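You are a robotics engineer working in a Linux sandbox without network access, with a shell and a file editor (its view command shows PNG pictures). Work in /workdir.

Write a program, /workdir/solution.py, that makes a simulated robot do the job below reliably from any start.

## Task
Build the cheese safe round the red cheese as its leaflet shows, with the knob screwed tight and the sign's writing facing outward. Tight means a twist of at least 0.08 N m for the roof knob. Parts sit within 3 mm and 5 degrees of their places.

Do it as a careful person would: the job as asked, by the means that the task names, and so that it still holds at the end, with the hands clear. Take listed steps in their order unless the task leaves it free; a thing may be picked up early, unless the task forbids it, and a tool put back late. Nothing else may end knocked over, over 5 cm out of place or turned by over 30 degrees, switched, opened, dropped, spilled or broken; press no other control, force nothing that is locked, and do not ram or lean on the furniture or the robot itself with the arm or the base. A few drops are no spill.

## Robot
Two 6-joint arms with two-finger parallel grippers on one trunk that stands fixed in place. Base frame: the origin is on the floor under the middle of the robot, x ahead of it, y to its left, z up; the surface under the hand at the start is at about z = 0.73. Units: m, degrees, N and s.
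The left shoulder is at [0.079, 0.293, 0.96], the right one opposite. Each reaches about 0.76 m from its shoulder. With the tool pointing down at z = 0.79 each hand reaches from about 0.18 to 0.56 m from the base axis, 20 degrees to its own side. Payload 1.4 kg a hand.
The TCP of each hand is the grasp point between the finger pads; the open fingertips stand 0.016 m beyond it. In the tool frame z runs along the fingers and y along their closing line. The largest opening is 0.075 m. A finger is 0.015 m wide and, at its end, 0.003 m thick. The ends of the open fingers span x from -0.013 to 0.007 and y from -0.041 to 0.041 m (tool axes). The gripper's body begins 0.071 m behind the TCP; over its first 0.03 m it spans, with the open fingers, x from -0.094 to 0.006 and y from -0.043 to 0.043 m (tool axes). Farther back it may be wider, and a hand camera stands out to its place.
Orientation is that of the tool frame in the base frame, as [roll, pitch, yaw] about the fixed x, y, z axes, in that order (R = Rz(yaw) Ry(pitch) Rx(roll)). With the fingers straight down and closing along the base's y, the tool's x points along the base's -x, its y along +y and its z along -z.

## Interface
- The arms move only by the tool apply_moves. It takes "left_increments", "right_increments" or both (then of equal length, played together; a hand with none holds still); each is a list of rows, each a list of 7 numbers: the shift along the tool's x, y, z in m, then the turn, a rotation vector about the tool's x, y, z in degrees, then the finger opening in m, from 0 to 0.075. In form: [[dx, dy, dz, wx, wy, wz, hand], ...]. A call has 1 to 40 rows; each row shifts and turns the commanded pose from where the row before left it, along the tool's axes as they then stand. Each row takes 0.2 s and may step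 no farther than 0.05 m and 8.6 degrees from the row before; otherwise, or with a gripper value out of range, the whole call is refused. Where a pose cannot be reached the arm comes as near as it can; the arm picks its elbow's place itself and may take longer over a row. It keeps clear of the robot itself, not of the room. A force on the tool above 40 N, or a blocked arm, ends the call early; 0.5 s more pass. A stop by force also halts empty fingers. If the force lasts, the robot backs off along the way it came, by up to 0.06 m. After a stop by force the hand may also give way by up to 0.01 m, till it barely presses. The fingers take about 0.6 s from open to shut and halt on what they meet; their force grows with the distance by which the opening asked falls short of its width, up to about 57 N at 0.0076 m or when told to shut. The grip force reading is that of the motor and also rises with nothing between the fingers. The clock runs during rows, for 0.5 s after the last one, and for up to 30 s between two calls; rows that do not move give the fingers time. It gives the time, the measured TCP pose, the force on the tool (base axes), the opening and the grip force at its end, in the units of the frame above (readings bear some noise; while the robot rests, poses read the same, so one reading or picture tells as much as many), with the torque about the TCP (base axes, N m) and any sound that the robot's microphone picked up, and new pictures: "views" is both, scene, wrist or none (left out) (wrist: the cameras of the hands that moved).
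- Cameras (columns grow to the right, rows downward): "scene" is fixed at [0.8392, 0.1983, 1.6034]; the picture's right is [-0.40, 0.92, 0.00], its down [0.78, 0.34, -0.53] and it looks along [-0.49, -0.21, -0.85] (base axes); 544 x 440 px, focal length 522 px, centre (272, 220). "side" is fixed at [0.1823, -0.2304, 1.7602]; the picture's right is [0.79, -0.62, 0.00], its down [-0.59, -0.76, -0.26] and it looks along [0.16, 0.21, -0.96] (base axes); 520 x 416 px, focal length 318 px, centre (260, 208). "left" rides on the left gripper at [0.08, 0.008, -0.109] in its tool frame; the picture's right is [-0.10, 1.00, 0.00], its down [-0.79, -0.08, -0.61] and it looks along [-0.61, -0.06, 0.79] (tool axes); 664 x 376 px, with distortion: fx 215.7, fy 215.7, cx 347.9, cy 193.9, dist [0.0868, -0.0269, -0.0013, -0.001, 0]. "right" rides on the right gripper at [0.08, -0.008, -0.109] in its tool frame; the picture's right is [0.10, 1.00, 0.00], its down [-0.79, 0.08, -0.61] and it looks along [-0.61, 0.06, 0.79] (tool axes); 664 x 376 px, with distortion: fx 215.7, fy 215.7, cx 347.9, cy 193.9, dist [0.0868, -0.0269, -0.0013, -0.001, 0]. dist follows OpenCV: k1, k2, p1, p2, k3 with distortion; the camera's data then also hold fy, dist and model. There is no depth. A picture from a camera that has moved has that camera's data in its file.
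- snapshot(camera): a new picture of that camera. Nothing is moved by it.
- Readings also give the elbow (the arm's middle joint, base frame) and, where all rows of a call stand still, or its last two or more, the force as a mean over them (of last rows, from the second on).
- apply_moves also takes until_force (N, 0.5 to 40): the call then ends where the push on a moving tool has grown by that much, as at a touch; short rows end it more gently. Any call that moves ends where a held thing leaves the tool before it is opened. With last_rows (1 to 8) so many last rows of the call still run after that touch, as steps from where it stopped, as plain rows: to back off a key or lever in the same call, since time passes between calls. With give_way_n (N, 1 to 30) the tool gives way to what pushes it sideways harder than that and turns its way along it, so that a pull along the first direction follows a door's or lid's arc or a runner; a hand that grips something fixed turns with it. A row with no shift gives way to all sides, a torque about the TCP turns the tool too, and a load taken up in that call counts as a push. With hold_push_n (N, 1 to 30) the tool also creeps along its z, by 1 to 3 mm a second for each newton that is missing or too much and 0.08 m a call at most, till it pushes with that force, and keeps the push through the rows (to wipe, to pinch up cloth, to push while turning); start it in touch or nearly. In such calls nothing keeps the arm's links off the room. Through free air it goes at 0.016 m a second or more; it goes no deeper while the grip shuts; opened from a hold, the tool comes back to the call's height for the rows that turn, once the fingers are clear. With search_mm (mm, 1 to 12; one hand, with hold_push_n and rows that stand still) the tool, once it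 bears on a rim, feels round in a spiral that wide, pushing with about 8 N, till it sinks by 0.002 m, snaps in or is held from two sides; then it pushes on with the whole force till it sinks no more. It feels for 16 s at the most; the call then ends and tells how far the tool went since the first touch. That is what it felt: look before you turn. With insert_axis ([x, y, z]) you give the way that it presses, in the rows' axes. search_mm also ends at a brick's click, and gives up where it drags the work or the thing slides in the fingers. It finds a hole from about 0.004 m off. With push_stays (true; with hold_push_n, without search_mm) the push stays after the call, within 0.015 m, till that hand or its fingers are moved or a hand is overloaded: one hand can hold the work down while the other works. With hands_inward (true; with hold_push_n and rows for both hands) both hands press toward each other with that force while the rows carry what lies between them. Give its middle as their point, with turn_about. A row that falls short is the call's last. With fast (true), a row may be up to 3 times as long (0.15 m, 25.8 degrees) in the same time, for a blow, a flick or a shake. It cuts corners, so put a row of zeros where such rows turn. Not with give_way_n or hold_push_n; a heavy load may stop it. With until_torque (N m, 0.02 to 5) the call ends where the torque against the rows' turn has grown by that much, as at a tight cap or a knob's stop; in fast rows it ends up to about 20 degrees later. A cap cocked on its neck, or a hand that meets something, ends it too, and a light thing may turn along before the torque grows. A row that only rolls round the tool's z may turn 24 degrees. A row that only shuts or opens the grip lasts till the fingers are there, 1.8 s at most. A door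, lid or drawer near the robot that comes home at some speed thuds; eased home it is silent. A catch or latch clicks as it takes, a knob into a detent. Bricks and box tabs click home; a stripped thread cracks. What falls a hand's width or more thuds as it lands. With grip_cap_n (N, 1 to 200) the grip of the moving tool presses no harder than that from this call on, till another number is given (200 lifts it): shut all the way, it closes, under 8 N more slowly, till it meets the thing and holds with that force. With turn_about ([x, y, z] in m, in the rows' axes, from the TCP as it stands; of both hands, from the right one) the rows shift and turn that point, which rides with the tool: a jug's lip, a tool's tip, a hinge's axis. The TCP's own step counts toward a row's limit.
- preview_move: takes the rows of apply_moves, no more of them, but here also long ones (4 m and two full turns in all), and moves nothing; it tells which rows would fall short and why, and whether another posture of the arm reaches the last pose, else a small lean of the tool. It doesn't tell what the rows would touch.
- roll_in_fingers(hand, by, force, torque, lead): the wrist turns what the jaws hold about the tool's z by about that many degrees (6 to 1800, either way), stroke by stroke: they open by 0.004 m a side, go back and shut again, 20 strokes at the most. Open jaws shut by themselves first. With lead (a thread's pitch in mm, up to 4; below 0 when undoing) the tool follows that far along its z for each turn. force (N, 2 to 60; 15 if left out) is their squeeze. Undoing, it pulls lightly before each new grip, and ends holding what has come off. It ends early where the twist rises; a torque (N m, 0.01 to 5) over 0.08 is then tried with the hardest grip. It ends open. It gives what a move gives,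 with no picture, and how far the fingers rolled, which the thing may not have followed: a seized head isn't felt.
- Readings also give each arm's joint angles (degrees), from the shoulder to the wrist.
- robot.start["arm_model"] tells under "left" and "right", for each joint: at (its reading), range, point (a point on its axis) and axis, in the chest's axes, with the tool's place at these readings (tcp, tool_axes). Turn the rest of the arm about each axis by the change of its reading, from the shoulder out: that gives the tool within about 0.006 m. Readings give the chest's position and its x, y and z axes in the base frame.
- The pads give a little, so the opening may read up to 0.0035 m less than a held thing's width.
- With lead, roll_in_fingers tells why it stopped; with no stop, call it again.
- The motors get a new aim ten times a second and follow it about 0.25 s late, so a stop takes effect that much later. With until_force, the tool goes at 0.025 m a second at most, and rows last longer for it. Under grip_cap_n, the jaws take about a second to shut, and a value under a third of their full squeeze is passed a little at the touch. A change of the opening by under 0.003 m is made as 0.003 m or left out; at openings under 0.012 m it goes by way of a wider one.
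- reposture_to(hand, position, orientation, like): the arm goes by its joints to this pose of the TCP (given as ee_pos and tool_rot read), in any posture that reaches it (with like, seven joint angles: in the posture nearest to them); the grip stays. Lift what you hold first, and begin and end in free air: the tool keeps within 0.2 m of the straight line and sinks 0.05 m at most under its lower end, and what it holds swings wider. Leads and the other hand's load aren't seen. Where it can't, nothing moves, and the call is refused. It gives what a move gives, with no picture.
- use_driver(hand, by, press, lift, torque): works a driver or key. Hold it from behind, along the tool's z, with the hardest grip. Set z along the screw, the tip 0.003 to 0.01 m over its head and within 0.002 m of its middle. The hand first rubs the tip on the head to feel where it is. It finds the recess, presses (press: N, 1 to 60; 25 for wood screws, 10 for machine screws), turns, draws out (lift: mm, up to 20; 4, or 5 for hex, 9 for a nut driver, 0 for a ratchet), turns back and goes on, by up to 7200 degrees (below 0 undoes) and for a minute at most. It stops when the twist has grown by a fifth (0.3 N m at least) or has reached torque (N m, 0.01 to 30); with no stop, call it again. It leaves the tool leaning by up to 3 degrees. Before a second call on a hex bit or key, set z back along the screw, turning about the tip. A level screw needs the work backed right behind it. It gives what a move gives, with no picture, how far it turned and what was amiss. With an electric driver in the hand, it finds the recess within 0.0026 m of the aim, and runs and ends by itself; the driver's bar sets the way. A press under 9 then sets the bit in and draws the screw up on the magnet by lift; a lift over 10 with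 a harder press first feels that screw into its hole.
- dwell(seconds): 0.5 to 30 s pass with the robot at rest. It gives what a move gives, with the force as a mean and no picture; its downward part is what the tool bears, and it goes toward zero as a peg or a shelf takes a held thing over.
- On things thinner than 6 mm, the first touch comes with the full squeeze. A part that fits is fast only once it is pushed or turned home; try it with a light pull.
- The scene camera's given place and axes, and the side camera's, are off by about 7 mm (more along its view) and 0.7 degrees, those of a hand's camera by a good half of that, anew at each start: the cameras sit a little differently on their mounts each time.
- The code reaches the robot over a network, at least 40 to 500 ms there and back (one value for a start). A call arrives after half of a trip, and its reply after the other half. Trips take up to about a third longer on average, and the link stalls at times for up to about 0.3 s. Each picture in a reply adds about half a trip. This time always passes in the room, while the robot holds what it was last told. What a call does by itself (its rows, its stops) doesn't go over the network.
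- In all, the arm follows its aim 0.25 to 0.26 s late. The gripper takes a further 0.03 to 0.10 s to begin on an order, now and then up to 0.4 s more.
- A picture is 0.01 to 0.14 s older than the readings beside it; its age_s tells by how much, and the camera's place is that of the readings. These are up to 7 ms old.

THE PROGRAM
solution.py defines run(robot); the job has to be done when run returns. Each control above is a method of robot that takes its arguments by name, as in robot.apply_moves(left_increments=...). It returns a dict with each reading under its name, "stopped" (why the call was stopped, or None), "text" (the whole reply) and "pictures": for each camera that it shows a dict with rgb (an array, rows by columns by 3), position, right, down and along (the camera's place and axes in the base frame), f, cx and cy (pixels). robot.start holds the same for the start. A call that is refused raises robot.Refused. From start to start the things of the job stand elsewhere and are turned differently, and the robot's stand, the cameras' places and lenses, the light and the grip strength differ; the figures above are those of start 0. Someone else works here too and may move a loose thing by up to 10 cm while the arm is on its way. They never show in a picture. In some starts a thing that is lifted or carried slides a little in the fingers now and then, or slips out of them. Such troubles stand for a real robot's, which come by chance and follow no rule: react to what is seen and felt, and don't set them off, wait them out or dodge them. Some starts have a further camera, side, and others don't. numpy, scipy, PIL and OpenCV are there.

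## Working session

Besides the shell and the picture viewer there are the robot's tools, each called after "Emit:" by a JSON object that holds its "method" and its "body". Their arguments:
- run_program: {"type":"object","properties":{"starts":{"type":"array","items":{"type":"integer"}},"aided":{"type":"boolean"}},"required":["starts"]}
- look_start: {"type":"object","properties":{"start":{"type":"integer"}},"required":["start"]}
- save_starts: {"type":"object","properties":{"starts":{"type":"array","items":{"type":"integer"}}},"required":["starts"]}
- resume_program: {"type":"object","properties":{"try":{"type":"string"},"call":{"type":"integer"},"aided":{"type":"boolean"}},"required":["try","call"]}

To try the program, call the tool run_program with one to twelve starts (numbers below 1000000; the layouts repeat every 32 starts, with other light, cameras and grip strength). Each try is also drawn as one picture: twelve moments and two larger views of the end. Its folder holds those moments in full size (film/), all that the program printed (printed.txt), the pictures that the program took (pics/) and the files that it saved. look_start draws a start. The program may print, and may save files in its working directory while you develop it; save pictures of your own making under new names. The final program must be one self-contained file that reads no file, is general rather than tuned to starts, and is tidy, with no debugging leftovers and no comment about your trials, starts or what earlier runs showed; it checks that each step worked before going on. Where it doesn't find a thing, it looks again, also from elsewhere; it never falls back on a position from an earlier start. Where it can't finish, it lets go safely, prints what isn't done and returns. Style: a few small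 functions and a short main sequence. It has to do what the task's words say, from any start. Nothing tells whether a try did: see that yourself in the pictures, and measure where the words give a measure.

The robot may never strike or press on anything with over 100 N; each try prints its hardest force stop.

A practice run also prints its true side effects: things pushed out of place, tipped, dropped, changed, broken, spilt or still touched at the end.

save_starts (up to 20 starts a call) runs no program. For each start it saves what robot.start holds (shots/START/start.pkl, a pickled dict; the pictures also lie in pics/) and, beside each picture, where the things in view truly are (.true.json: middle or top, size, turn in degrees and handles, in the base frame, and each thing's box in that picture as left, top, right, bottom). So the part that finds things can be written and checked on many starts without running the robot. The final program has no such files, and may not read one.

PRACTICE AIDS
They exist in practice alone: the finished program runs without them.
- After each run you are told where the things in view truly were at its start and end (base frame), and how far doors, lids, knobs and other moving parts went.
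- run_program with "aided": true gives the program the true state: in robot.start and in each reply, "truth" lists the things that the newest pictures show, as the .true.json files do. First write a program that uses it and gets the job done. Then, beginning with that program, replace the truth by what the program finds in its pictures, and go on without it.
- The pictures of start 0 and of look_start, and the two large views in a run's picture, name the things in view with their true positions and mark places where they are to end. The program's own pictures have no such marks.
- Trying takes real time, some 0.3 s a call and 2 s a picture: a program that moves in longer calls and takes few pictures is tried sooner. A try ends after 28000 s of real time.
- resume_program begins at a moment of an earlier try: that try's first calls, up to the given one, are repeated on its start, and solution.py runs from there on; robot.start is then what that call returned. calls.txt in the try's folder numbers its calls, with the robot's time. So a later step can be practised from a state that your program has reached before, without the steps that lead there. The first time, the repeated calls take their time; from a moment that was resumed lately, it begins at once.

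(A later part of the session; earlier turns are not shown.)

```bash
cd /workdir && cat src/d_arm.py src/e_bench.py
```

```text
# ---------------------------------------------------------------- arms

class Arm:
    """One arm with a running estimate of its errors: where the board lies from its foot (6), the offsets
    of its joints (6), their play (6), their sag under gravity (6) and the camera's seat on the hand (6)."""

    BOARD, OFFSET, PLAY, SAG, SEAT = [slice(k, k + 6) for k in range(0, 30, 6)]
    STIFFNESS = np.array([80, 80, 80, 10, 10, 10]) * 1000
    BORNE = np.triu(np.tile([0, 12.7, 9.8, 4.4, 3.9, 7.4], (6, 1)))
    PLAY_SIZE = np.radians([.12, .08, .08, .12, .12, .2])
    BALLS, RADII = np.array([[90, 0, -121], [-40, 0, -180], [-32, 0, -48]]), np.array([32, 48, 76])
    TRUNK = np.array([[143, 822, 26], [128, 900, 100]])  # front, middle height and half height of its beam and chest

    def __init__(self, robot, side):
        self.robot, self.side, self.held = robot, side, None
        self.sign = 1 if side == 'left' else -1
        model, used = robot.start['arm_model'][side], [0, 1, 3, 4, 5, 6]
        chest = np.array(robot.start['chest position']) * 1000
        self.zero, self.limits = np.radians(model['at'])[used], np.radians(model['range'])[used]
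        self.limits[2, 0] = np.radians(23)
        self.axes, self.pivots = unit(np.array(model['axis'])[used]), np.array(model['point'])[used] * 1000 + chest
        spins = np.cross(np.eye(3), self.axes[:, None])
        self.screws = np.pad(np.concatenate([spins, -spins @ self.pivots[..., None]], 2), ((0, 0), (0, 1), (0, 0)))
        self.home = pose(Rotation.from_matrix(np.transpose(model['tool_axes'])).as_matrix(),
                         np.array(model['tcp']) * 1000 + chest)
        along = unit(np.array([-.6091, -.0597 * self.sign, .7909]))
        down = unit(np.cross(along, [-.0985 * self.sign, .995, 0]))
        self.mount = pose(np.c_[np.cross(down, along), down, along], [80.1, 8 * self.sign, -109.2])
        self.board = self.site = at(500, -30, 730)
        self.errors = np.zeros(30)
        self.errors[self.SAG] = np.radians([0, .06, .1, .4, .2, 0])
        self.doubt = np.diag(np.r_[spread([60, 80, 6], [1, 1, 5]), np.radians([1, 1.5, 1.5, 2.5, 2, 3.5]), self.PLAY_SIZE,
                                   np.radians([.001, .03, .05, .2, .15, .001]), spread([2.5, 2.5, 5], .25)] ** 2)
        self.q = self.zero
        self.take(robot.start)
        self.command, self.in_step, self.opening = self.reading, True, 75

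    def take(self, reply):
        """Takes in a reply's readings; the play is forgotten as the joints move."""
        self.reply, side = reply, self.side
        self.reading = pose(Rotation.from_euler('xyz', reply[side + '_tool_rot'], degrees=True).as_matrix(),
                            np.array(reply[side + '_ee_pos']) * 1000)
        self.width, self.force = reply[side + '_grip_width'] * 1000, np.array(reply[side + '_contact_force'])
        q = self.settle(self.chain, self.reading, np.radians(reply[side + '_joint angles'])[[0, 1, 3, 4, 5, 6]])
        kept = np.ones(30)
        kept[self.PLAY] = .9 * np.exp(-abs(q - self.q) / .2)
        self.errors, self.doubt, self.q = self.errors * kept, self.doubt * np.outer(kept, kept), q
        self.doubt[self.PLAY, self.PLAY] += np.diag((1 - kept[self.PLAY] ** 2) * self.PLAY_SIZE ** 2)
        if self.held:
            self.held.pose = self.tool() @ self.held.grip

    def chain(self, q):
        """The tool's pose at these joint angles, its Jacobian and the joints' places."""
        angles = (q - self.zero)[:, None, None]
        turns = np.eye(4) + np.sin(angles) * self.screws + (1 - np.cos(angles)) * self.screws @ self.screws
        links = np.array(list(accumulate(turns, np.matmul)))
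        axes, pivots = (links[:, :3, :3] @ np.stack([self.axes, self.pivots], -1)).transpose(2, 0, 1)
        T, pivots = links[-1] @ self.home, pivots + links[:, :3, 3]
        return T, np.hstack([cross(axes, T[:3, 3] - pivots), axes]).T, pivots

    def true_chain(self, q, errors=None):
        """As chain, with the errors put in and in the board frame."""
        e = self.errors if errors is None else errors
        T, J, p = self.chain(q)
        middles = np.array([p[0], (p[1] + p[2]) / 2, (p[2] + p[3]) / 2, p[3], p[4], p[5] + 40 * T[:3, 2]])
        levers = (self.BORNE[..., None] * (middles - p[:, None])).sum(1)
        torque = (cross(levers, DOWN / 1000) * J[3:].T).sum(1)
        T, J, p = self.chain(q + e[self.OFFSET] + e[self.PLAY] + e[self.SAG] * torque)
        back = inv(self.board @ twist(e[self.BOARD]))
        return back @ T, (back[:3, :3] @ J.reshape(2, 3, 6)).reshape(6, 6), apply(back, p)

    def settle(self, chain, goal, q):
        """Joint angles near q at which chain gives the goal."""
        scale = spread(1, 300 * 57.3)
        for _ in range(30):
            T, J, _ = chain(q)
            miss, J = gap(T, goal) * scale, J * scale[:, None]
            if abs(miss).max() < .01:
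                return q
            step = np.linalg.solve(J.T @ J + 4 * np.eye(6), J.T @ miss)
            q = q + step * min(1, .4 / abs(step).max())
        raise Failed('the %s arm cannot reach' % self.side)

    def margin(self, q):
        """The least of the joints' margins (degrees) and of the room (mm) between the hand and the trunk."""
        (x, _, z), (front, middle, half) = apply(self.chain(q)[0], self.BALLS).T, self.TRUNK.T[..., None]
        room = np.hypot(np.maximum(x - front, 0), np.maximum(abs(z - middle) - half, 0)) - self.RADII
        return min(np.degrees(np.minimum(q - self.limits[:, 0], self.limits[:, 1] - q).min()), room.min())

    def joints_for(self, goal, margin=0):
        """Joint angles that truly put the tool at the goal, with this margin to spare."""
        to = (self.board @ goal)[:2, 3] - self.pivots[0, :2]
        bearing = -self.sign * np.arctan2(to[1], to[0])
        q = self.settle(self.true_chain, goal, np.r_[bearing, np.radians([35, 80, 45, 90, 0])])
        if self.margin(q) <= margin:
            raise Failed('the %s arm is at its limits' % self.side)
        return q

    def ease(self, goal):
        """The margin with the tool at the goal, both as the joints read and as they truly stand; below 0 out of reach."""
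        try:
            read = self.joints_for(goal)
            return min(self.margin(read), self.margin(self.settle(self.chain, self.site @ goal, read)))
        except Failed:
            return -1

    def within_reach(self, goal, margin=2):
        """The goal, leaned, turned and drawn toward the shoulder as far as needed to reach it, or None."""
        out = unit((goal[:3, 3] - self.shoulder()) * [1, 1, 0])
        way = gap(goal, aim(goal[:3, 3] - 90 * out, np.degrees(np.arctan2(out[1], out[0])), 60))
        eased = (nudged(goal, way * k / 16) for k in range(17))
        return next((T for T in eased if self.ease(T) > margin), None)

    def board_place(self):
        """Where the board lies in the robot's frame, as this arm tells it."""
        q = self.settle(self.chain, aim((490, 200 * self.sign, 780), -25 * self.sign), np.radians([25, 35, 80, 45, 90, 0]))
        return self.chain(q)[0][:3, 3] - self.true_chain(q)[0][:3, 3]

    def shoulder(self):
        return self.true_chain(self.q)[2][1]

    def tool(self):
        return self.true_chain(self.q)[0]

    def camera(self, errors=None):
        e = self.errors if errors is None else errors
        return self.true_chain(self.q, e)[0] @ self.mount @ twist(e[self.SEAT])

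    def aimed(self):
        """Where the command would truly put the tool."""
        q = self.settle(self.chain, self.command, self.q)
        return self.true_chain(q - self.bend(q))[0]

    def bend(self, q, force=(0, 0, 0), point=(0, 0, 0)):
        """How far the soft joints must be commanded beyond q to bear the load and push with this force at that point."""
        T, J, _ = self.true_chain(q)
        wrench = np.r_[force, np.cross(point - T[:3, 3], force)]
        if self.held:
            lifting = [0, 0, self.held.weight]
            wrench = wrench + np.r_[lifting, np.cross(T[:3, :3] @ self.held.grip[:3, 3], lifting)]
        return J.T @ wrench / self.STIFFNESS

    def shape(self):
        return hand_shape(round(self.width, 1)), self.tool()

    def expect(self, place):
        """How a twist of place(errors) depends on the errors, and that twist's covariance."""
        back = inv(place(self.errors))
        J = slope(lambda e: untwist(back @ place(e)), self.errors, [1e-5] * 30)
        return J, J @ self.doubt @ J.T

    def learn(self, place, seen, information):
        """Kalman step: place(errors) was seen to be this pose."""
        errors, noise = self.errors, inv(information + np.diag(spread(300, 90) ** -2)) + np.diag(spread(.1, .03) ** 2)
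        for _ in range(3):
            J = slope(lambda e: untwist(inv(seen) @ place(e)), errors, [1e-5] * 30)
            gain = self.doubt @ J.T @ inv(J @ self.doubt @ J.T + noise)
            errors = self.errors + gain @ (J @ (errors - self.errors) - untwist(inv(seen) @ place(errors)))
        doubt = self.doubt - gain @ J @ self.doubt
        self.errors, self.doubt = errors, (doubt + doubt.T) / 2
        if self.held:
            self.held.pose = self.tool() @ self.held.grip

    def play(self, commands, **options):
        """Runs through commanded poses, 0.2 s each."""
        commands = [T for start, end in zip([self.command] + commands, commands) for T in line(start, end, 45, 8.3)]
        for first in range(0, len(commands), 40):
            rows, command = [], self.command
            for T in commands[first:first + 40]:
                step = untwist(inv(command) @ T)
                shift, turn = step[:3].round(1), np.degrees(step[3:]).round(2)
                rows.append([*(shift / 1000).tolist(), *turn.tolist(), float(self.opening) / 1000])
                command = command @ twist(np.r_[shift, np.radians(turn)])
            try:
                reply = self.robot.apply_moves(**{self.side + '_increments': rows}, **options)
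            except self.robot.Refused as refusal:
                raise Failed(refusal) from refusal
            self.command = command
            self.take(reply)
            stop = self.reply['stopped'] or 'out of reach' in self.reply['text'] and 'the %s arm fell short' % self.side
            if stop:
                self.command, self.in_step = self.reading, False
            if self.held and self.width < self.held.width / 2:
                raise Failed('the %s slipped from the fingers' % self.held.name)
            if stop:
                raise Stopped(stop)

    def route(self, goals, pace):
        """Commanded poses from goal to goal, evenly in the joints, about pace mm apart."""
        commands, q = [], self.settle(self.chain, self.command, self.q)
        for goal in goals:
            end = self.joints_for(goal)
            end = end + self.bend(end)
            way = gap(self.chain(q)[0], self.chain(end)[0])
            count = int(max(norm(way[:3]) / pace, np.degrees(max(norm(way[3:]), abs(end - q).max())) / min(6, pace / 2))) + 1
            commands += [self.chain(q + (end - q) * k / count)[0] for k in range(1, count + 1)]
            q = end
        return commands

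    def move(self, *goals, pace=25, **options):
        self.play(self.route(goals, pace), **options)

    def slide(self, goal, pace=8, **options):
        """Moves in a straight line."""
        start = self.aimed()
        way = gap(start, goal)
        count = int(norm(way[:3]) / 15) + 1
        self.move(*[nudged(start, way * k / count) for k in range(1, count + 1)], pace=pace, **options)

    def fingers(self, opening, **options):
        self.opening = opening
        self.play([self.command] * 3, **options)

    def shake_out(self, command):
        """Commands that swing ever less round this one, which frees the joints from their friction."""
        q = self.settle(self.chain, command, self.q)
        return [self.chain(q + np.radians([.6, .9, .6, -.7, .8, .8]) * (-.8) ** k)[0] for k in range(8)] + [command]

    def steady(self):
        """Comes to rest at the command, in free air; after a stop this tells where the robot's command lies."""
        self.play(self.shake_out(self.command))
        expected = self.chain(self.q + self.bend(self.q))[0]
        if not self.in_step or norm(gap(self.command, expected)[:3]) > 3:
            self.command, self.in_step = expected, True

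    def correct(self, goal):
        """Takes out, in free air, what is left between the tool and the goal."""
        aim_at = nudged(self.aimed(), gap(self.tool(), goal))
        self.play(self.shake_out(self.route([aim_at], 25)[-1]))

    def pressing(self, goal, force=(0, 0, 0), point=(0, 0, 0)):
        """The command under which the tool stays at the goal while it pushes with this force at that point."""
        q = self.joints_for(goal, -2)
        return self.chain(np.clip(q + self.bend(q, force, point), *(self.limits + np.radians([1, -1])).T))[0]


def line(start, end, pace, turn=None):
    """Poses from start (left out) to end, at most pace mm and turn degrees apart."""
    way = gap(start, end)
    count = int(max(norm(way[:3]) / pace, np.degrees(norm(way[3:])) / (turn or pace / 2.5))) + 1
    return [nudged(start, way * k / count) for k in range(1, count + 1)]

# ---------------------------------------------------------------- looking

class Bench:
    """The arms, and what is known of the things on the table."""

    def __init__(self, robot):
        self.left, self.right = self.arms = Arm(robot, 'left'), Arm(robot, 'right')
        self.board, self.base = Part('board', BENCH, at()), Part('base', BASE, at())
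        self.posts = [Part('post', POST, at(70, y, 28, yaw), .3, sunk=15) for y, yaw in ((133, 180), (307, -90), (249, 0), (191, -90))]
        self.screens = [Part('screen', SCREEN, at(-32 - 46 * k, 252, 13), .2, sunk=17) for k in range(4)]
        self.roof = Part('roof', ROOF, at(30, -218, 21.4), 1.8)
        self.sign = Part('sign', SIGN, at(-175, 117, 12), .3, sunk=10)
        self.dish = Part('dish', DISH, weight=.6, wobble=3, slack=2.4)
        self.cheese = Part('cheese', CHEESE, weight=1, squeeze=4.5, wobble=8)
        self.knob = Part('knob', KNOB, weight=.1, squeeze=20, rests=[at(), tipped(69)])
        self.parts = [self.board, self.base, self.dish, self.cheese, *self.posts, *self.screens, self.roof, self.knob, self.sign]
        self.safe = [self.base]

    def other(self, arm):
        return self.right if arm is self.left else self.left

    def nearest(self, part):
        """The arms, that with the nearer shoulder first."""
        return sorted(self.arms, key=lambda arm: norm(arm.shoulder() - part.pose[:3, 3]))

    def shapes(self, test=lambda part: True):
        return [(part.solids, part.pose) for part in self.parts if part.pose is not None and test(part)]

    def hands(self):
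        return [arm.shape() for arm in self.arms]

    def all_but(self, *parts):
        return self.hands() + self.shapes(lambda p: p not in parts)

    def picture(self, arm):
        arm.play([arm.command], views='wrist')
        return View(arm.reply['pictures'][arm.side], arm.camera())

    def look(self, arm, view=None):
        """Takes a picture and finds the camera's true pose in it from the landmarks."""
        view = view or self.picture(arm)
        marks, others = self.shapes(lambda p: p.landmark), self.shapes(lambda p: not p.landmark) + self.hands()
        doubt = arm.expect(arm.camera)[1] + np.diag(spread(.7, .2) ** 2)
        fit = Fit([view], marks, others, view.camera, doubt * 2)
        if fit.match < .68:
            wider = Fit([view], marks, others, view.camera, doubt * 12)
            if wider.match > max(fit.match + .08, .55) and wider.count > .8 * fit.count:
                fit, arm.doubt = wider, arm.doubt * 2
        view.located = fit.match > .3 and fit.count > 60
        if view.located:
            arm.learn(arm.camera, view.camera @ inv(twist(fit.twist)), fit.information)
            self.left.site = self.right.site = at(*(self.left.board_place() + self.right.board_place()) / 2)
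        view.camera = arm.camera()
        return view

    def seat_camera(self, arm, view):
        """Finds from the fingers' outline how the camera sits on the hand."""
        def seat(errors):
            return arm.mount @ twist(errors[arm.SEAT])
        view.camera = arm.camera()
        fit = Fit([view], [arm.shape()], [], view.camera, arm.expect(seat)[1] + np.diag(spread(.5, .05) ** 2), 3)
        if fit.match > .35:
            arm.learn(seat, seat(arm.errors) @ inv(twist(fit.twist)), fit.information / 4)
        view.camera = arm.camera()

    def find_board(self, arm):
        """Roughly, by its green; then by its edges. Tells whether it was found."""
        view = self.picture(arm)
        self.seat_camera(arm, view)
        colour = tint(cv2.blur(view.rgb, (3, 3)))
        green = np.where((colour[..., 0] < -.06) & (colour[..., 1] > .08), 1, -1).astype(np.float32)
        grid = np.mgrid[:len(green):4, :green.shape[1]:4][::-1].transpose(1, 2, 0).astype(float)
        hidden = cast(self.hands(), view.camera[:3, 3], view.rays(grid.reshape(-1, 2)))[1].reshape(grid.shape[:2]) >= 0
        green *= cv2.resize((~hidden & view.shows(grid)).astype(np.float32), green.shape[::-1])
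        spots = np.mgrid[-255:165:12, -380:400:12, 10:11].reshape(3, -1).T
        seen = cast(self.shapes(), view.camera[:3, 3], unit(spots - view.camera[:3, 3]))[3]
        expected = np.where(seen[:, 1] > seen[:, 0], 1, -.6)
        local, root = apply(inv(view.camera), spots), np.linalg.cholesky(arm.expect(arm.camera)[1])

        def score(steps, stage):
            twists = steps @ root.T
            points = (local - twists[:, None, :3]) @ Rotation.from_rotvec(twists[:, 3:]).as_matrix()
            soft = cv2.GaussianBlur(green, (0, 0), 1 + 10 * .7 ** stage)
            values = cv2.remap(soft, view.project(points).astype(np.float32), None, cv2.INTER_LINEAR)
            return (values * expected).mean(1) - .001 * (steps ** 2).sum(1)
        view.camera = view.camera @ twist(root @ best_of(score, 6, 12, 500))
        pivot = pose(place=(-50, 0, 10))
        fit = Fit([view], self.shapes(), [(arm.shape()[0], view.camera @ inv(arm.camera()) @ arm.tool())], pivot, spread(5, 1.5))
        if fit.match > .42 and fit.count > 200:
            arm.learn(arm.camera, inv(fit.move) @ view.camera, np.diag(spread(1.5, .3) ** -2))
            view.camera = arm.camera()
            return self.look(arm, view).located
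        return False

    def patches(self, view, part):
        """The likeliest places on the table where the picture shows the part's colour, each with its strength."""
        spots = np.mgrid[-260:140:3, -480:480:3, 0:1][..., 0].transpose(1, 2, 0) + [0, 0, 10 + .6 * np.ptp(part.corners, axis=0).min()]
        pixels, eye, own = view.pixels(spots), view.camera[:3, 3], tint(part.solids[0].colour)
        _, which, _, known = [a.reshape(*spots.shape[:2], -1) for a in cast(self.all_but(part), eye, unit(spots.reshape(-1, 3) - eye))]
        seen, colour = view.shows(pixels) & ~np.isin(which[..., 0], (0, 1)), tint(sample(view.rgb, pixels))
        board = colour[seen & (known == GREEN).all(-1)]
        if len(board) < 100:
            return
        miss = (colour - np.median(board, 0) - .85 * (own - tint(np.array(GREEN)))) / [.05 + .2 * own[0], .06, .4]
        like = np.exp(-.5 * (miss ** 2).sum(-1)) * seen * (norm((tint(known) - own)[..., :2], axis=-1) > .1)
        size = max(solid.radius for solid in part.solids) / 6
        blobs = cv2.GaussianBlur(like, (0, 0), size) - cv2.GaussianBlur(like, (0, 0), 3 * size)
        for _ in range(3):
            k = np.unravel_index(blobs.argmax(), blobs.shape)
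            if blobs[k] > .15:
                yield spots[k], blobs[k]
            blobs[norm(spots - spots[k], axis=-1) < 12 * size] = 0

    def supports(self, part, x, y):
        """The heights of what lies under this place or just beside it, the hollow dish apart."""
        scene = self.shapes(lambda p: p not in (part, self.dish))
        return {round(500 - cast(scene, np.array([x + d, y + d, 500]), DOWN[None])[0].clip(0, 500)[0]) for d in (-12, 12)}

    def guesses(self, view, part):
        """Poses in which the part may lie where the picture shows its colour, each with a bonus."""
        turns = [at(yaw=yaw) @ rest for rest in part.rests for yaw in range(0, 360 if tilt(rest) else 1, 30)]
        for spot, strength in self.patches(view, part):
            for z in self.supports(part, *spot[:2]):
                for turn in turns:
                    yield part.resting(turn, *spot[:2], z), strength - .04 * (tilt(turn) > 0)

    def search(self, view, part, hints):
        """Searches the picture for a part, at these poses and wherever its colour shows. Tells whether it was found."""
        best, most, others = None, .8, self.all_but(part)
        doubt = spread([7, 7, .4 * part.wobble], [part.wobble, part.wobble, 12])
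        guesses = list(self.guesses(view, part))
        hinted = [(T, max([.3] + [bonus + .03 for guess, bonus in guesses if norm(gap(guess, T)[:2]) < 30])) for T in hints]
        for guess, bonus in hinted + guesses:
            fit = Fit([view], [(part.solids, guess)], others, at(*apply(guess, part.middle)), doubt, 2)
            merit = fit.match * fit.count / (fit.count + 12) + bonus
            if merit > most:
                best, most = fit.move @ guess, merit
        part.pose = best
        log('search', part.name, 'merit %.2f' % most, best is not None and (best[:3, 3], tilt(best), off(part)))
        return best is not None

    def refit(self, views, parts, doubt, least=.3, shifts=((0, 0),), points=0):
        """Fits parts that move as one to pictures, from each of these shifts on. Gives the best fit, or None."""
        frame = at(*apply(parts[0].pose, parts[0].middle))
        fits = [(Fit(views, [(p.solids, T @ p.pose) for p in parts], self.all_but(*parts), T @ frame, doubt, 2.5), T)
                for T in (at(*shift) for shift in shifts)]
        fit, T = max(fits, key=lambda pair: pair[0].match * pair[0].count)
        if fit.match < least or fit.count < points:
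            return None
        for part in parts:
            part.pose = fit.move @ T @ part.pose
        return fit

    def sees(self, view, part):
        """Tells whether the part is still about where it was, and notes where exactly."""
        loose = spread([1.5, 1.5, .5] + np.array([.3, .3, .35]) * part.wobble, [part.wobble, part.wobble, 5])
        doubt = spread([1, 1, .3], .5) if part.landmark else loose
        return self.refit([view], [part], doubt, .45) is not None

    def follow(self, views, arm):
        """Fits what the arm holds to pictures, also where it has slid down or turned in the fingers."""
        part, tool = arm.held, arm.tool()
        upright, sinking, turning = at(*tool[:3, 3]), spread([.8, .8, 2.5], .6), spread([3, .7, 3], [.7, 5, 1])
        guesses = [(drop, upright, sinking) for drop in (0, 5, 11, 18)] + [(drop, tool, turning) for drop in (0, 8)]
        best, found = None, None
        for drop, frame, doubt in guesses:
            guess = raised(part.pose, -drop)
            fit = Fit(views, [(part.solids, guess)], self.all_but(part), frame, doubt, 2.5)
            if best is None or (fit.match > max(best.match + .02, .55) and fit.match * fit.count > 1.05 * best.match * best.count):
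                best, found = fit, fit.move @ guess
        if best.match > .4 and best.count > 30:
            part.pose, part.grip = found, inv(tool) @ found
        return best.match

    def watch(self, arm):
        """Brings the safe's pose up to date. Gives the hands' pictures, this one's first, and whether either shows the safe."""
        own = self.look(arm)
        seen = self.refit([own], self.safe, flat(.8, .4))
        side = self.look(self.other(arm))
        fit = Fit([side], self.shapes(lambda p: p in self.safe), self.all_but(*self.safe), self.base.pose, spread(1, .3), 2.5)
        side.camera = inv(fit.move) @ side.camera
        return [own, side] if fit.match > .3 else [own], max(fit.match, seen.match if seen else 0) > .38

    def room(self, arm, tool, opening=None, but=()):
        """How clear the hand, with what it holds, would be of the things on the table."""
        ours = [(hand_shape(round(arm.width if opening is None else opening)), tool)]
        if arm.held:
            ours.append((arm.held.solids, tool @ arm.held.grip))
        return clearance(ours, self.shapes(lambda p: p is not arm.held and p not in but))

    def rooms(self, arm, q):
        """The tool's place over the table, and its room from the things, from the other hand and from the arm's limits."""
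        tool, opening = arm.true_chain(q)[0], round(arm.width if arm.held else arm.opening)
        apart = clearance([(hand_shape(opening), tool)], [self.other(arm).shape()], 65) - 40
        return tool[:2, 3], np.array([self.room(arm, tool, opening), apart, 25 if arm.margin(q) > -1 else -25])

    def ways(self, arm, start, goal):
        """Lists of poses from the start to the goal: direct, then ever higher, then with the fingers drawn back first."""
        yield [goal]
        for back in (0, 14):
            for height in range(100, 310, 30):
                up, down = ([T] * (back > 0) + [arm.within_reach(raised(T, z - T[2, 3])) for z in np.arange(height, T[2, 3] + 10, -30)[::-1]]
                            for T in (start @ at(z=-back), goal @ at(z=-back)))
                if up or down:
                    yield [T for T in up + up[-1:] + down[-1:] + down[::-1] if T is not None and arm.ease(T) > 0] + [goal]

    def spare(self, arm, commands, ends, floor):
        """The least room along the commands beyond what is needed, which grows with the distance from the ends."""
        q, least = arm.q, 0
        for A, B in zip([arm.command] + commands, commands):
            for command in line(A, B, 12):
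                q = arm.settle(arm.chain, command, q)
                place, room = self.rooms(arm, q)
                needed = np.min([there - 2.5 + .3 * norm(place - end) for end, there in ends], 0).clip(max=[18, 0, 0])
                least = min(least, (room - needed).min(), 0 if (room > needed.clip(max=4)).all() else floor)
                if least <= floor:
                    return least
        return least

    def travel(self, arm, goal):
        """Goes to the goal by the first way that is well clear of the things, the other hand and the trunk."""
        if goal is None:
            raise Failed('the %s arm cannot reach' % arm.side)
        end = arm.joints_for(goal)
        ends = [self.rooms(arm, q) for q in (arm.settle(arm.chain, arm.command, arm.q), end + arm.bend(end))]
        best, most = None, -14
        for way in self.ways(arm, arm.aimed(), goal):
            commands = arm.route(way, 32)
            spare = self.spare(arm, commands, ends, most)
            if spare > most:
                best, most = commands, spare
            if most >= 0:
                break
        log('travel', arm.side, 'spare %.1f' % most, best and len(best))
        if best is None:
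            raise Failed('no clear way for the %s arm' % arm.side)
        arm.play(best)
```

```bash
cd /workdir && cat src/f_hands.py
```

```text
# ---------------------------------------------------------------- handling

SPIRAL = np.array([(np.cos(2.4 * k) * k ** .5, np.sin(2.4 * k) * k ** .5) for k in range(15)]) * 1.1
DEEP = 10
VIEWPOINTS = [(-190, -260), (-190, 130), (-190, -60), (-60, 190), (-60, -330), (-170, 300), (-40, -100), (-170, -400)]
ROUND = range(0, 360, 30)


def stand_by(bench, arm, *busy):
    """Puts the arm aside of the other hand and of these poses of it, where its camera sees the safe."""
    x, y = bench.base.pose[:2, 3]
    aside = max(225, *[arm.sign * (T[1, 3] - y) + 215 for T in (bench.other(arm).tool(), *busy)])
    goal = arm.within_reach(aim((x - 40, y + arm.sign * aside, 160), -30 * arm.sign, 35), 8)
    if goal is None or norm(gap(arm.tool(), goal)[:3]) > 35:
        bench.travel(arm, goal)
    if arm.opening:
        arm.fingers(0)


def look_down(bench, arm, x, y):
    """A picture from above this place, or from as near as the arm comes."""
    goal = arm.within_reach(aim((x, y, 210), 0, 5), 8)
    if goal is not None:
        if norm(gap(bench.other(arm).tool(), goal)[:2]) < 220:
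            stand_by(bench, bench.other(arm), goal)
        arm.opening = 75
        bench.travel(arm, goal)
    return bench.look(arm)


def views(bench, near):
    """Pictures from where the hands are, first from the one nearer to this pose, then from elsewhere."""
    yield from map(bench.look, sorted(bench.arms, key=lambda arm: norm(gap(arm.camera(), near)[:3])))
    for x, y in VIEWPOINTS:
        yield look_down(bench, bench.left if y > 0 else bench.right, x, y)


def locate(bench, part):
    """Finds a part, be it where it was last seen, where it was taken from or anywhere else, and sees it from close by."""
    hints = [T for T in (part.pose, part.source) if T is not None]
    part.pose, part.landmark = None, False
    for view in views(bench, hints[0] if hints else at(y=-100)):
        if bench.search(view, part, hints) and norm(gap(view.camera, part.pose)[:3]) > 370:
            bench.search(look_down(bench, bench.nearest(part)[0], *part.pose[:2, 3]), part, [part.pose])
        if part.pose is not None:
            return
    raise Failed('the %s is not found' % part.name)


def find_safe(bench):
    """Finds the safe again, wherever it may have been pushed."""
    shifts = sorted(((x, y) for x in range(-110, 111, 22) for y in range(-110, 111, 22)), key=norm)
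    for part in bench.safe:
        part.landmark = False
    for view in views(bench, bench.base.pose):
        if any(bench.refit([view], bench.safe, flat(6, 4), .5, some, 200) for some in (shifts[:25], shifts[25:97])):
            break
    else:
        raise Failed('the base is not found')
    for part in bench.safe:
        part.landmark = True
    log('base', show(gap(at(), bench.base.pose)), truth('base'))


def best_grip(bench, arms, part, grips, seats, opening, rise, margin=2):
    """The arm (rather the first), the tool pose in the part's frame and the seat that are easiest to reach and most clear."""
    known = {}

    def merit(arm, T, rise):
        key = arm.side, rise, (T.round(2) + 0).tobytes()
        if key not in known:
            ease = min(arm.ease(T), arm.ease(raised(T, rise)))
            room = bench.room(arm, T, opening, [part]) if ease > margin else -1
            known[key] = min(ease, 16, 4 * ease - 18) + 2 * min(room, 10) - .1 * abs(180 - tilt(T)) if room > 1.5 else -99
        return known[key]

    def misses(arm, T):
        return sum(arm is other and norm(gap(tried, T) / spread(60, 20)) < 1 for other, tried in part.tried)
    best, least = None, -99
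    for arm in arms:
        for grip in grips:
            here, penalty = merit(arm, part.pose @ grip, 40), 4 * misses(arm, part.pose @ grip)
            for seat in seats if here - penalty > least else ():
                there = merit(arm, seat @ grip, rise)
                both = min(here, there) + .01 * (here + there) - 1e-3 * np.degrees(norm(gap(part.pose, seat)[3:])) - penalty
                if both > least and there > -99:
                    best, least = (arm, grip, seat), both
        least += 8 * (best is not None)
    log('grip', part.name, *(best[0].side, best[1][:3, 3].round(), 'lean %.0f' % (180 - tilt(best[1])), 'head %.0f %.0f' % tuple(np.degrees(np.arctan2(-(T @ best[1])[0, 1], (T @ best[1])[1, 1])) for T in (part.pose, best[2])), 'merit %.0f' % (least - 8 * (len(arms) - list(arms).index(best[0])))) if best else ())
    if best is None:
        raise Awkward('no way to hold the ' + part.name)
    return best


def close_in(bench, arm, goal, within=1.2):
    """Brings the tool to the goal in free air, and checks it in a picture."""
    arm.slide(goal)
    arm.steady()
    view = bench.look(arm)
    if norm(gap(arm.tool(), goal)[:3]) > within:
        arm.correct(goal)
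    return view


def pick(bench, arm, part, grip, width):
    """Grips the part, which is that wide, with the tool at this pose in its frame, and lifts it."""
    arm.opening = min(width + 20, 75)
    for _ in range(3):
        hover = raised(part.pose @ grip, 40)
        bench.travel(arm, hover)
        if not bench.sees(bench.look(arm), part):
            part.landmark = False
            raise Failed('the %s is not where it was' % part.name)
        log('hover', part.name, show(gap(hover, raised(part.pose @ grip, 40))), off(part))
        if norm(gap(hover, part.pose @ grip)[:2]) < 5:
            break
    close_in(bench, arm, part.pose @ grip)
    arm.fingers(0, grip_cap_n=part.squeeze)
    log('gripped', part.name, arm.width)
    if not max(width - 4, 1) < arm.width < width + 4:
        part.landmark = False
        raise Failed('the fingers missed the ' + part.name)
    bench.look(arm)
    arm.held, part.landmark, part.source, part.width = part, False, part.pose, arm.width
    part.grip = inv(arm.tool()) @ part.pose
    arm.slide(raised(arm.aimed(), 35), pace=6)
    bench.follow([bench.look(arm)], arm)


def holding(arm, place, force=0):
    """The command that keeps the held part at this pose while it presses down with that force."""
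    return arm.pressing(place @ inv(arm.held.grip), force * DOWN, place[:3, 3])


def sink(arm, mouth, above, below):
    """Lowers the held part from above this pose, step by step, till it stops. Gives how far under the pose that is."""
    aimed, height, step = raised(mouth, above), np.inf, 10
    top = holding(arm, aimed)
    way, drift = line(arm.command, top, 8) + arm.shake_out(top), np.zeros(2)
    while step > .1:
        start, aimed = aimed, at(*-drift, -step) @ aimed
        arm.play(way + [holding(arm, T) for T in line(start, aimed, 2.6 + step / 5)])
        miss, level = gap(mouth, arm.held.pose), aimed[2, 3] - mouth[2, 3]
        before, height = height, miss[2]
        log('   step', show(miss), 'level %.0f' % level)
        if before - height < .4 * step and height - level > 6:
            break
        way, drift = [], miss[:2].clip(-2.5, 2.5) * (height > 1.5)
        step = min(5 + max(-height - 4, 0) / 2, level + below)
    log('sink', show(miss), 'level %.0f' % level, off(arm.held))
    return -height


def press(arm, place, stir=0):
    """Presses the held part toward this pose, stirring it by that much. Gives how far above the pose it stays."""
    low = raised(place, -3)
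    end = holding(arm, low, 3)
    circle = [holding(arm, at(stir * np.cos(a), stir * np.sin(a)) @ low, 3) for a in np.arange(0, 7, 1.2) if stir]
    arm.play(line(arm.command, end, 4) + circle + [end])
    log('press', show(gap(place, arm.held.pose)))
    return arm.held.pose[2, 3] - place[2, 3]


def feel_rim(arm, mouth):
    """Sets the held part down beside its hole, which tells how far it reaches down from the fingers."""
    sunk = sink(arm, mouth @ at(x=-7), 22, 26)
    arm.held.pose = raised(arm.held.pose, sunk)
    arm.held.grip = inv(arm.tool()) @ arm.held.pose
    log('rim %.1f' % sunk)


def try_seat(arm, home, depth):
    """Lowers the held part toward its home, with a stir unless loose posts guide it. Gives how far above it stays."""
    short = depth - sink(arm, raised(home, depth), 15, depth + 16)
    if depth < POST_LENGTH:
        short += press(arm, raised(home, short), 3)
        if 0 < short < depth - 4:
            short = press(arm, home)
    log('tried %.1f' % short, off(arm.held))
    return short


def set_down(arm, home):
    """Sets the held part down on a level place, again and again till it lands close to its home. Tells whether it did."""
    lead = np.zeros(2)
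    for _ in range(5):
        sink(arm, at(*lead) @ home, 15, 7)
        miss = gap(home, arm.held.pose)[:2]
        log('tried %.1f' % norm(miss))
        if norm(miss) < .6 * arm.held.slack:
            return True
        lead -= miss / 3
    return False


def try_round(bench, arm, host, seat, depth, offsets):
    """Looks, feels for the rim and tries these offsets from the seat. Tells whether the held part went home."""
    arm.play(line(arm.command, holding(arm, raised(host.pose @ seat, depth + 22)), 8))
    arm.steady()
    pictures, seen = bench.watch(arm)
    bench.follow(pictures, arm)
    if not seen and host is bench.base:
        raise Failed('the base is not where it was')
    if not depth:
        return set_down(arm, host.pose @ seat)
    if depth >= DEEP:
        feel_rim(arm, raised(host.pose @ seat, depth))
    for x, y in offsets:
        short = try_seat(arm, host.pose @ at(x, y) @ seat, depth)
        if depth < DEEP and short > 3:
            bench.follow([bench.look(arm)], arm)
            short = gap(host.pose @ seat, arm.held.pose)[2]
            log('tried %.1f' % short, 'seen')
        if short < min(3, depth - 3):
            return True
        if short < depth - 6:
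            break
    return False


def insert(bench, arm, host, seat, depth):
    """Puts the held part down into its seat, which is given in the host's frame and that deep."""
    bench.travel(arm, raised(host.pose @ seat, depth + 23) @ inv(arm.held.grip))
    for offsets in np.split(SPIRAL, 3) * 2:
        with suppress(Stopped):
            if try_round(bench, arm, host, seat, depth, offsets):
                arm.play(line(arm.command, holding(arm, arm.held.pose, 1), 10))
                return
    raise Failed('the %s does not go in' % arm.held.name)


def lift(arm, *heights):
    """Raises the hand by the first of these heights that it reaches, or else as well as it can."""
    rises = [raised(arm.tool(), height) for height in heights]
    goal = next((T for T in rises if arm.ease(T) > 1), arm.within_reach(rises[-1]))
    if goal is not None:
        arm.slide(goal)


def let_go(arm):
    """Opens the fingers and lifts the hand off."""
    arm.held = None
    arm.fingers(min(arm.width + 21, 75))
    lift(arm, 45, 35)


def check_seated(bench, arm, part, seat, depth):
    """Makes sure by pictures that the part is at its seat; it then counts as a piece of the safe."""
    pictures, _ = bench.watch(arm)
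    doubt = spread(.6, .4) if depth >= DEEP else spread([1.5, 1.5, 3 if depth else .5], 1.5)
    for some in (pictures, *zip(pictures)):
        part.pose = bench.base.pose @ seat
        fit = bench.refit(some, [part], doubt, .3 if depth >= DEEP else .4)
        log('settled', part.name, fit and fit.match, show(gap(bench.base.pose @ seat, part.pose)), off(part))
        if fit:
            break
    rise = apply(part.pose - bench.base.pose @ seat, part.corners)[:, 2]
    part.landmark = fit is not None and abs(rise).max() < 3 and norm(fit.twist[3:]) < np.radians(4.5)
    if not part.landmark or norm(fit.twist[:2]) > part.slack:
        raise Failed('the %s is not seated' % part.name)
    bench.safe.append(part)


def install(bench, part, arms, grips, width, seats, depth=0, host=None, margin=2):
    """Takes the part to the easiest of the seats, which are that deep and given in the frame of the base or another host."""
    host = host or bench.base
    if not part.landmark:
        locate(bench, part)
    homes = [host.pose @ seat for seat in seats]
    arm, grip, home = best_grip(bench, arms, part, grips, homes, min(width + 20, 75), depth + 23, margin)
    seat = inv(host.pose) @ home
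    part.tried.append((arm, part.pose @ grip))
    stand_by(bench, bench.other(arm), part.pose @ grip, home @ grip)
    pick(bench, arm, part, grip, width)
    insert(bench, arm, host, seat, depth)
    let_go(arm)
    if host is bench.base:
        check_seated(bench, arm, part, seat, depth)
    else:
        locate(bench, part)


def free_hands(bench):
    """After a mishap: puts back what a hand still holds, and lifts the hands off."""
    for arm in bench.arms:
        if arm.held:
            with suppress(Failed):
                arm.fingers(0)
                lift(arm, 20)
                arm.steady()
                insert(bench, arm, bench.board, arm.held.source, arm.held.sunk)
        with suppress(Failed):
            let_go(arm)
            arm.steady()
```

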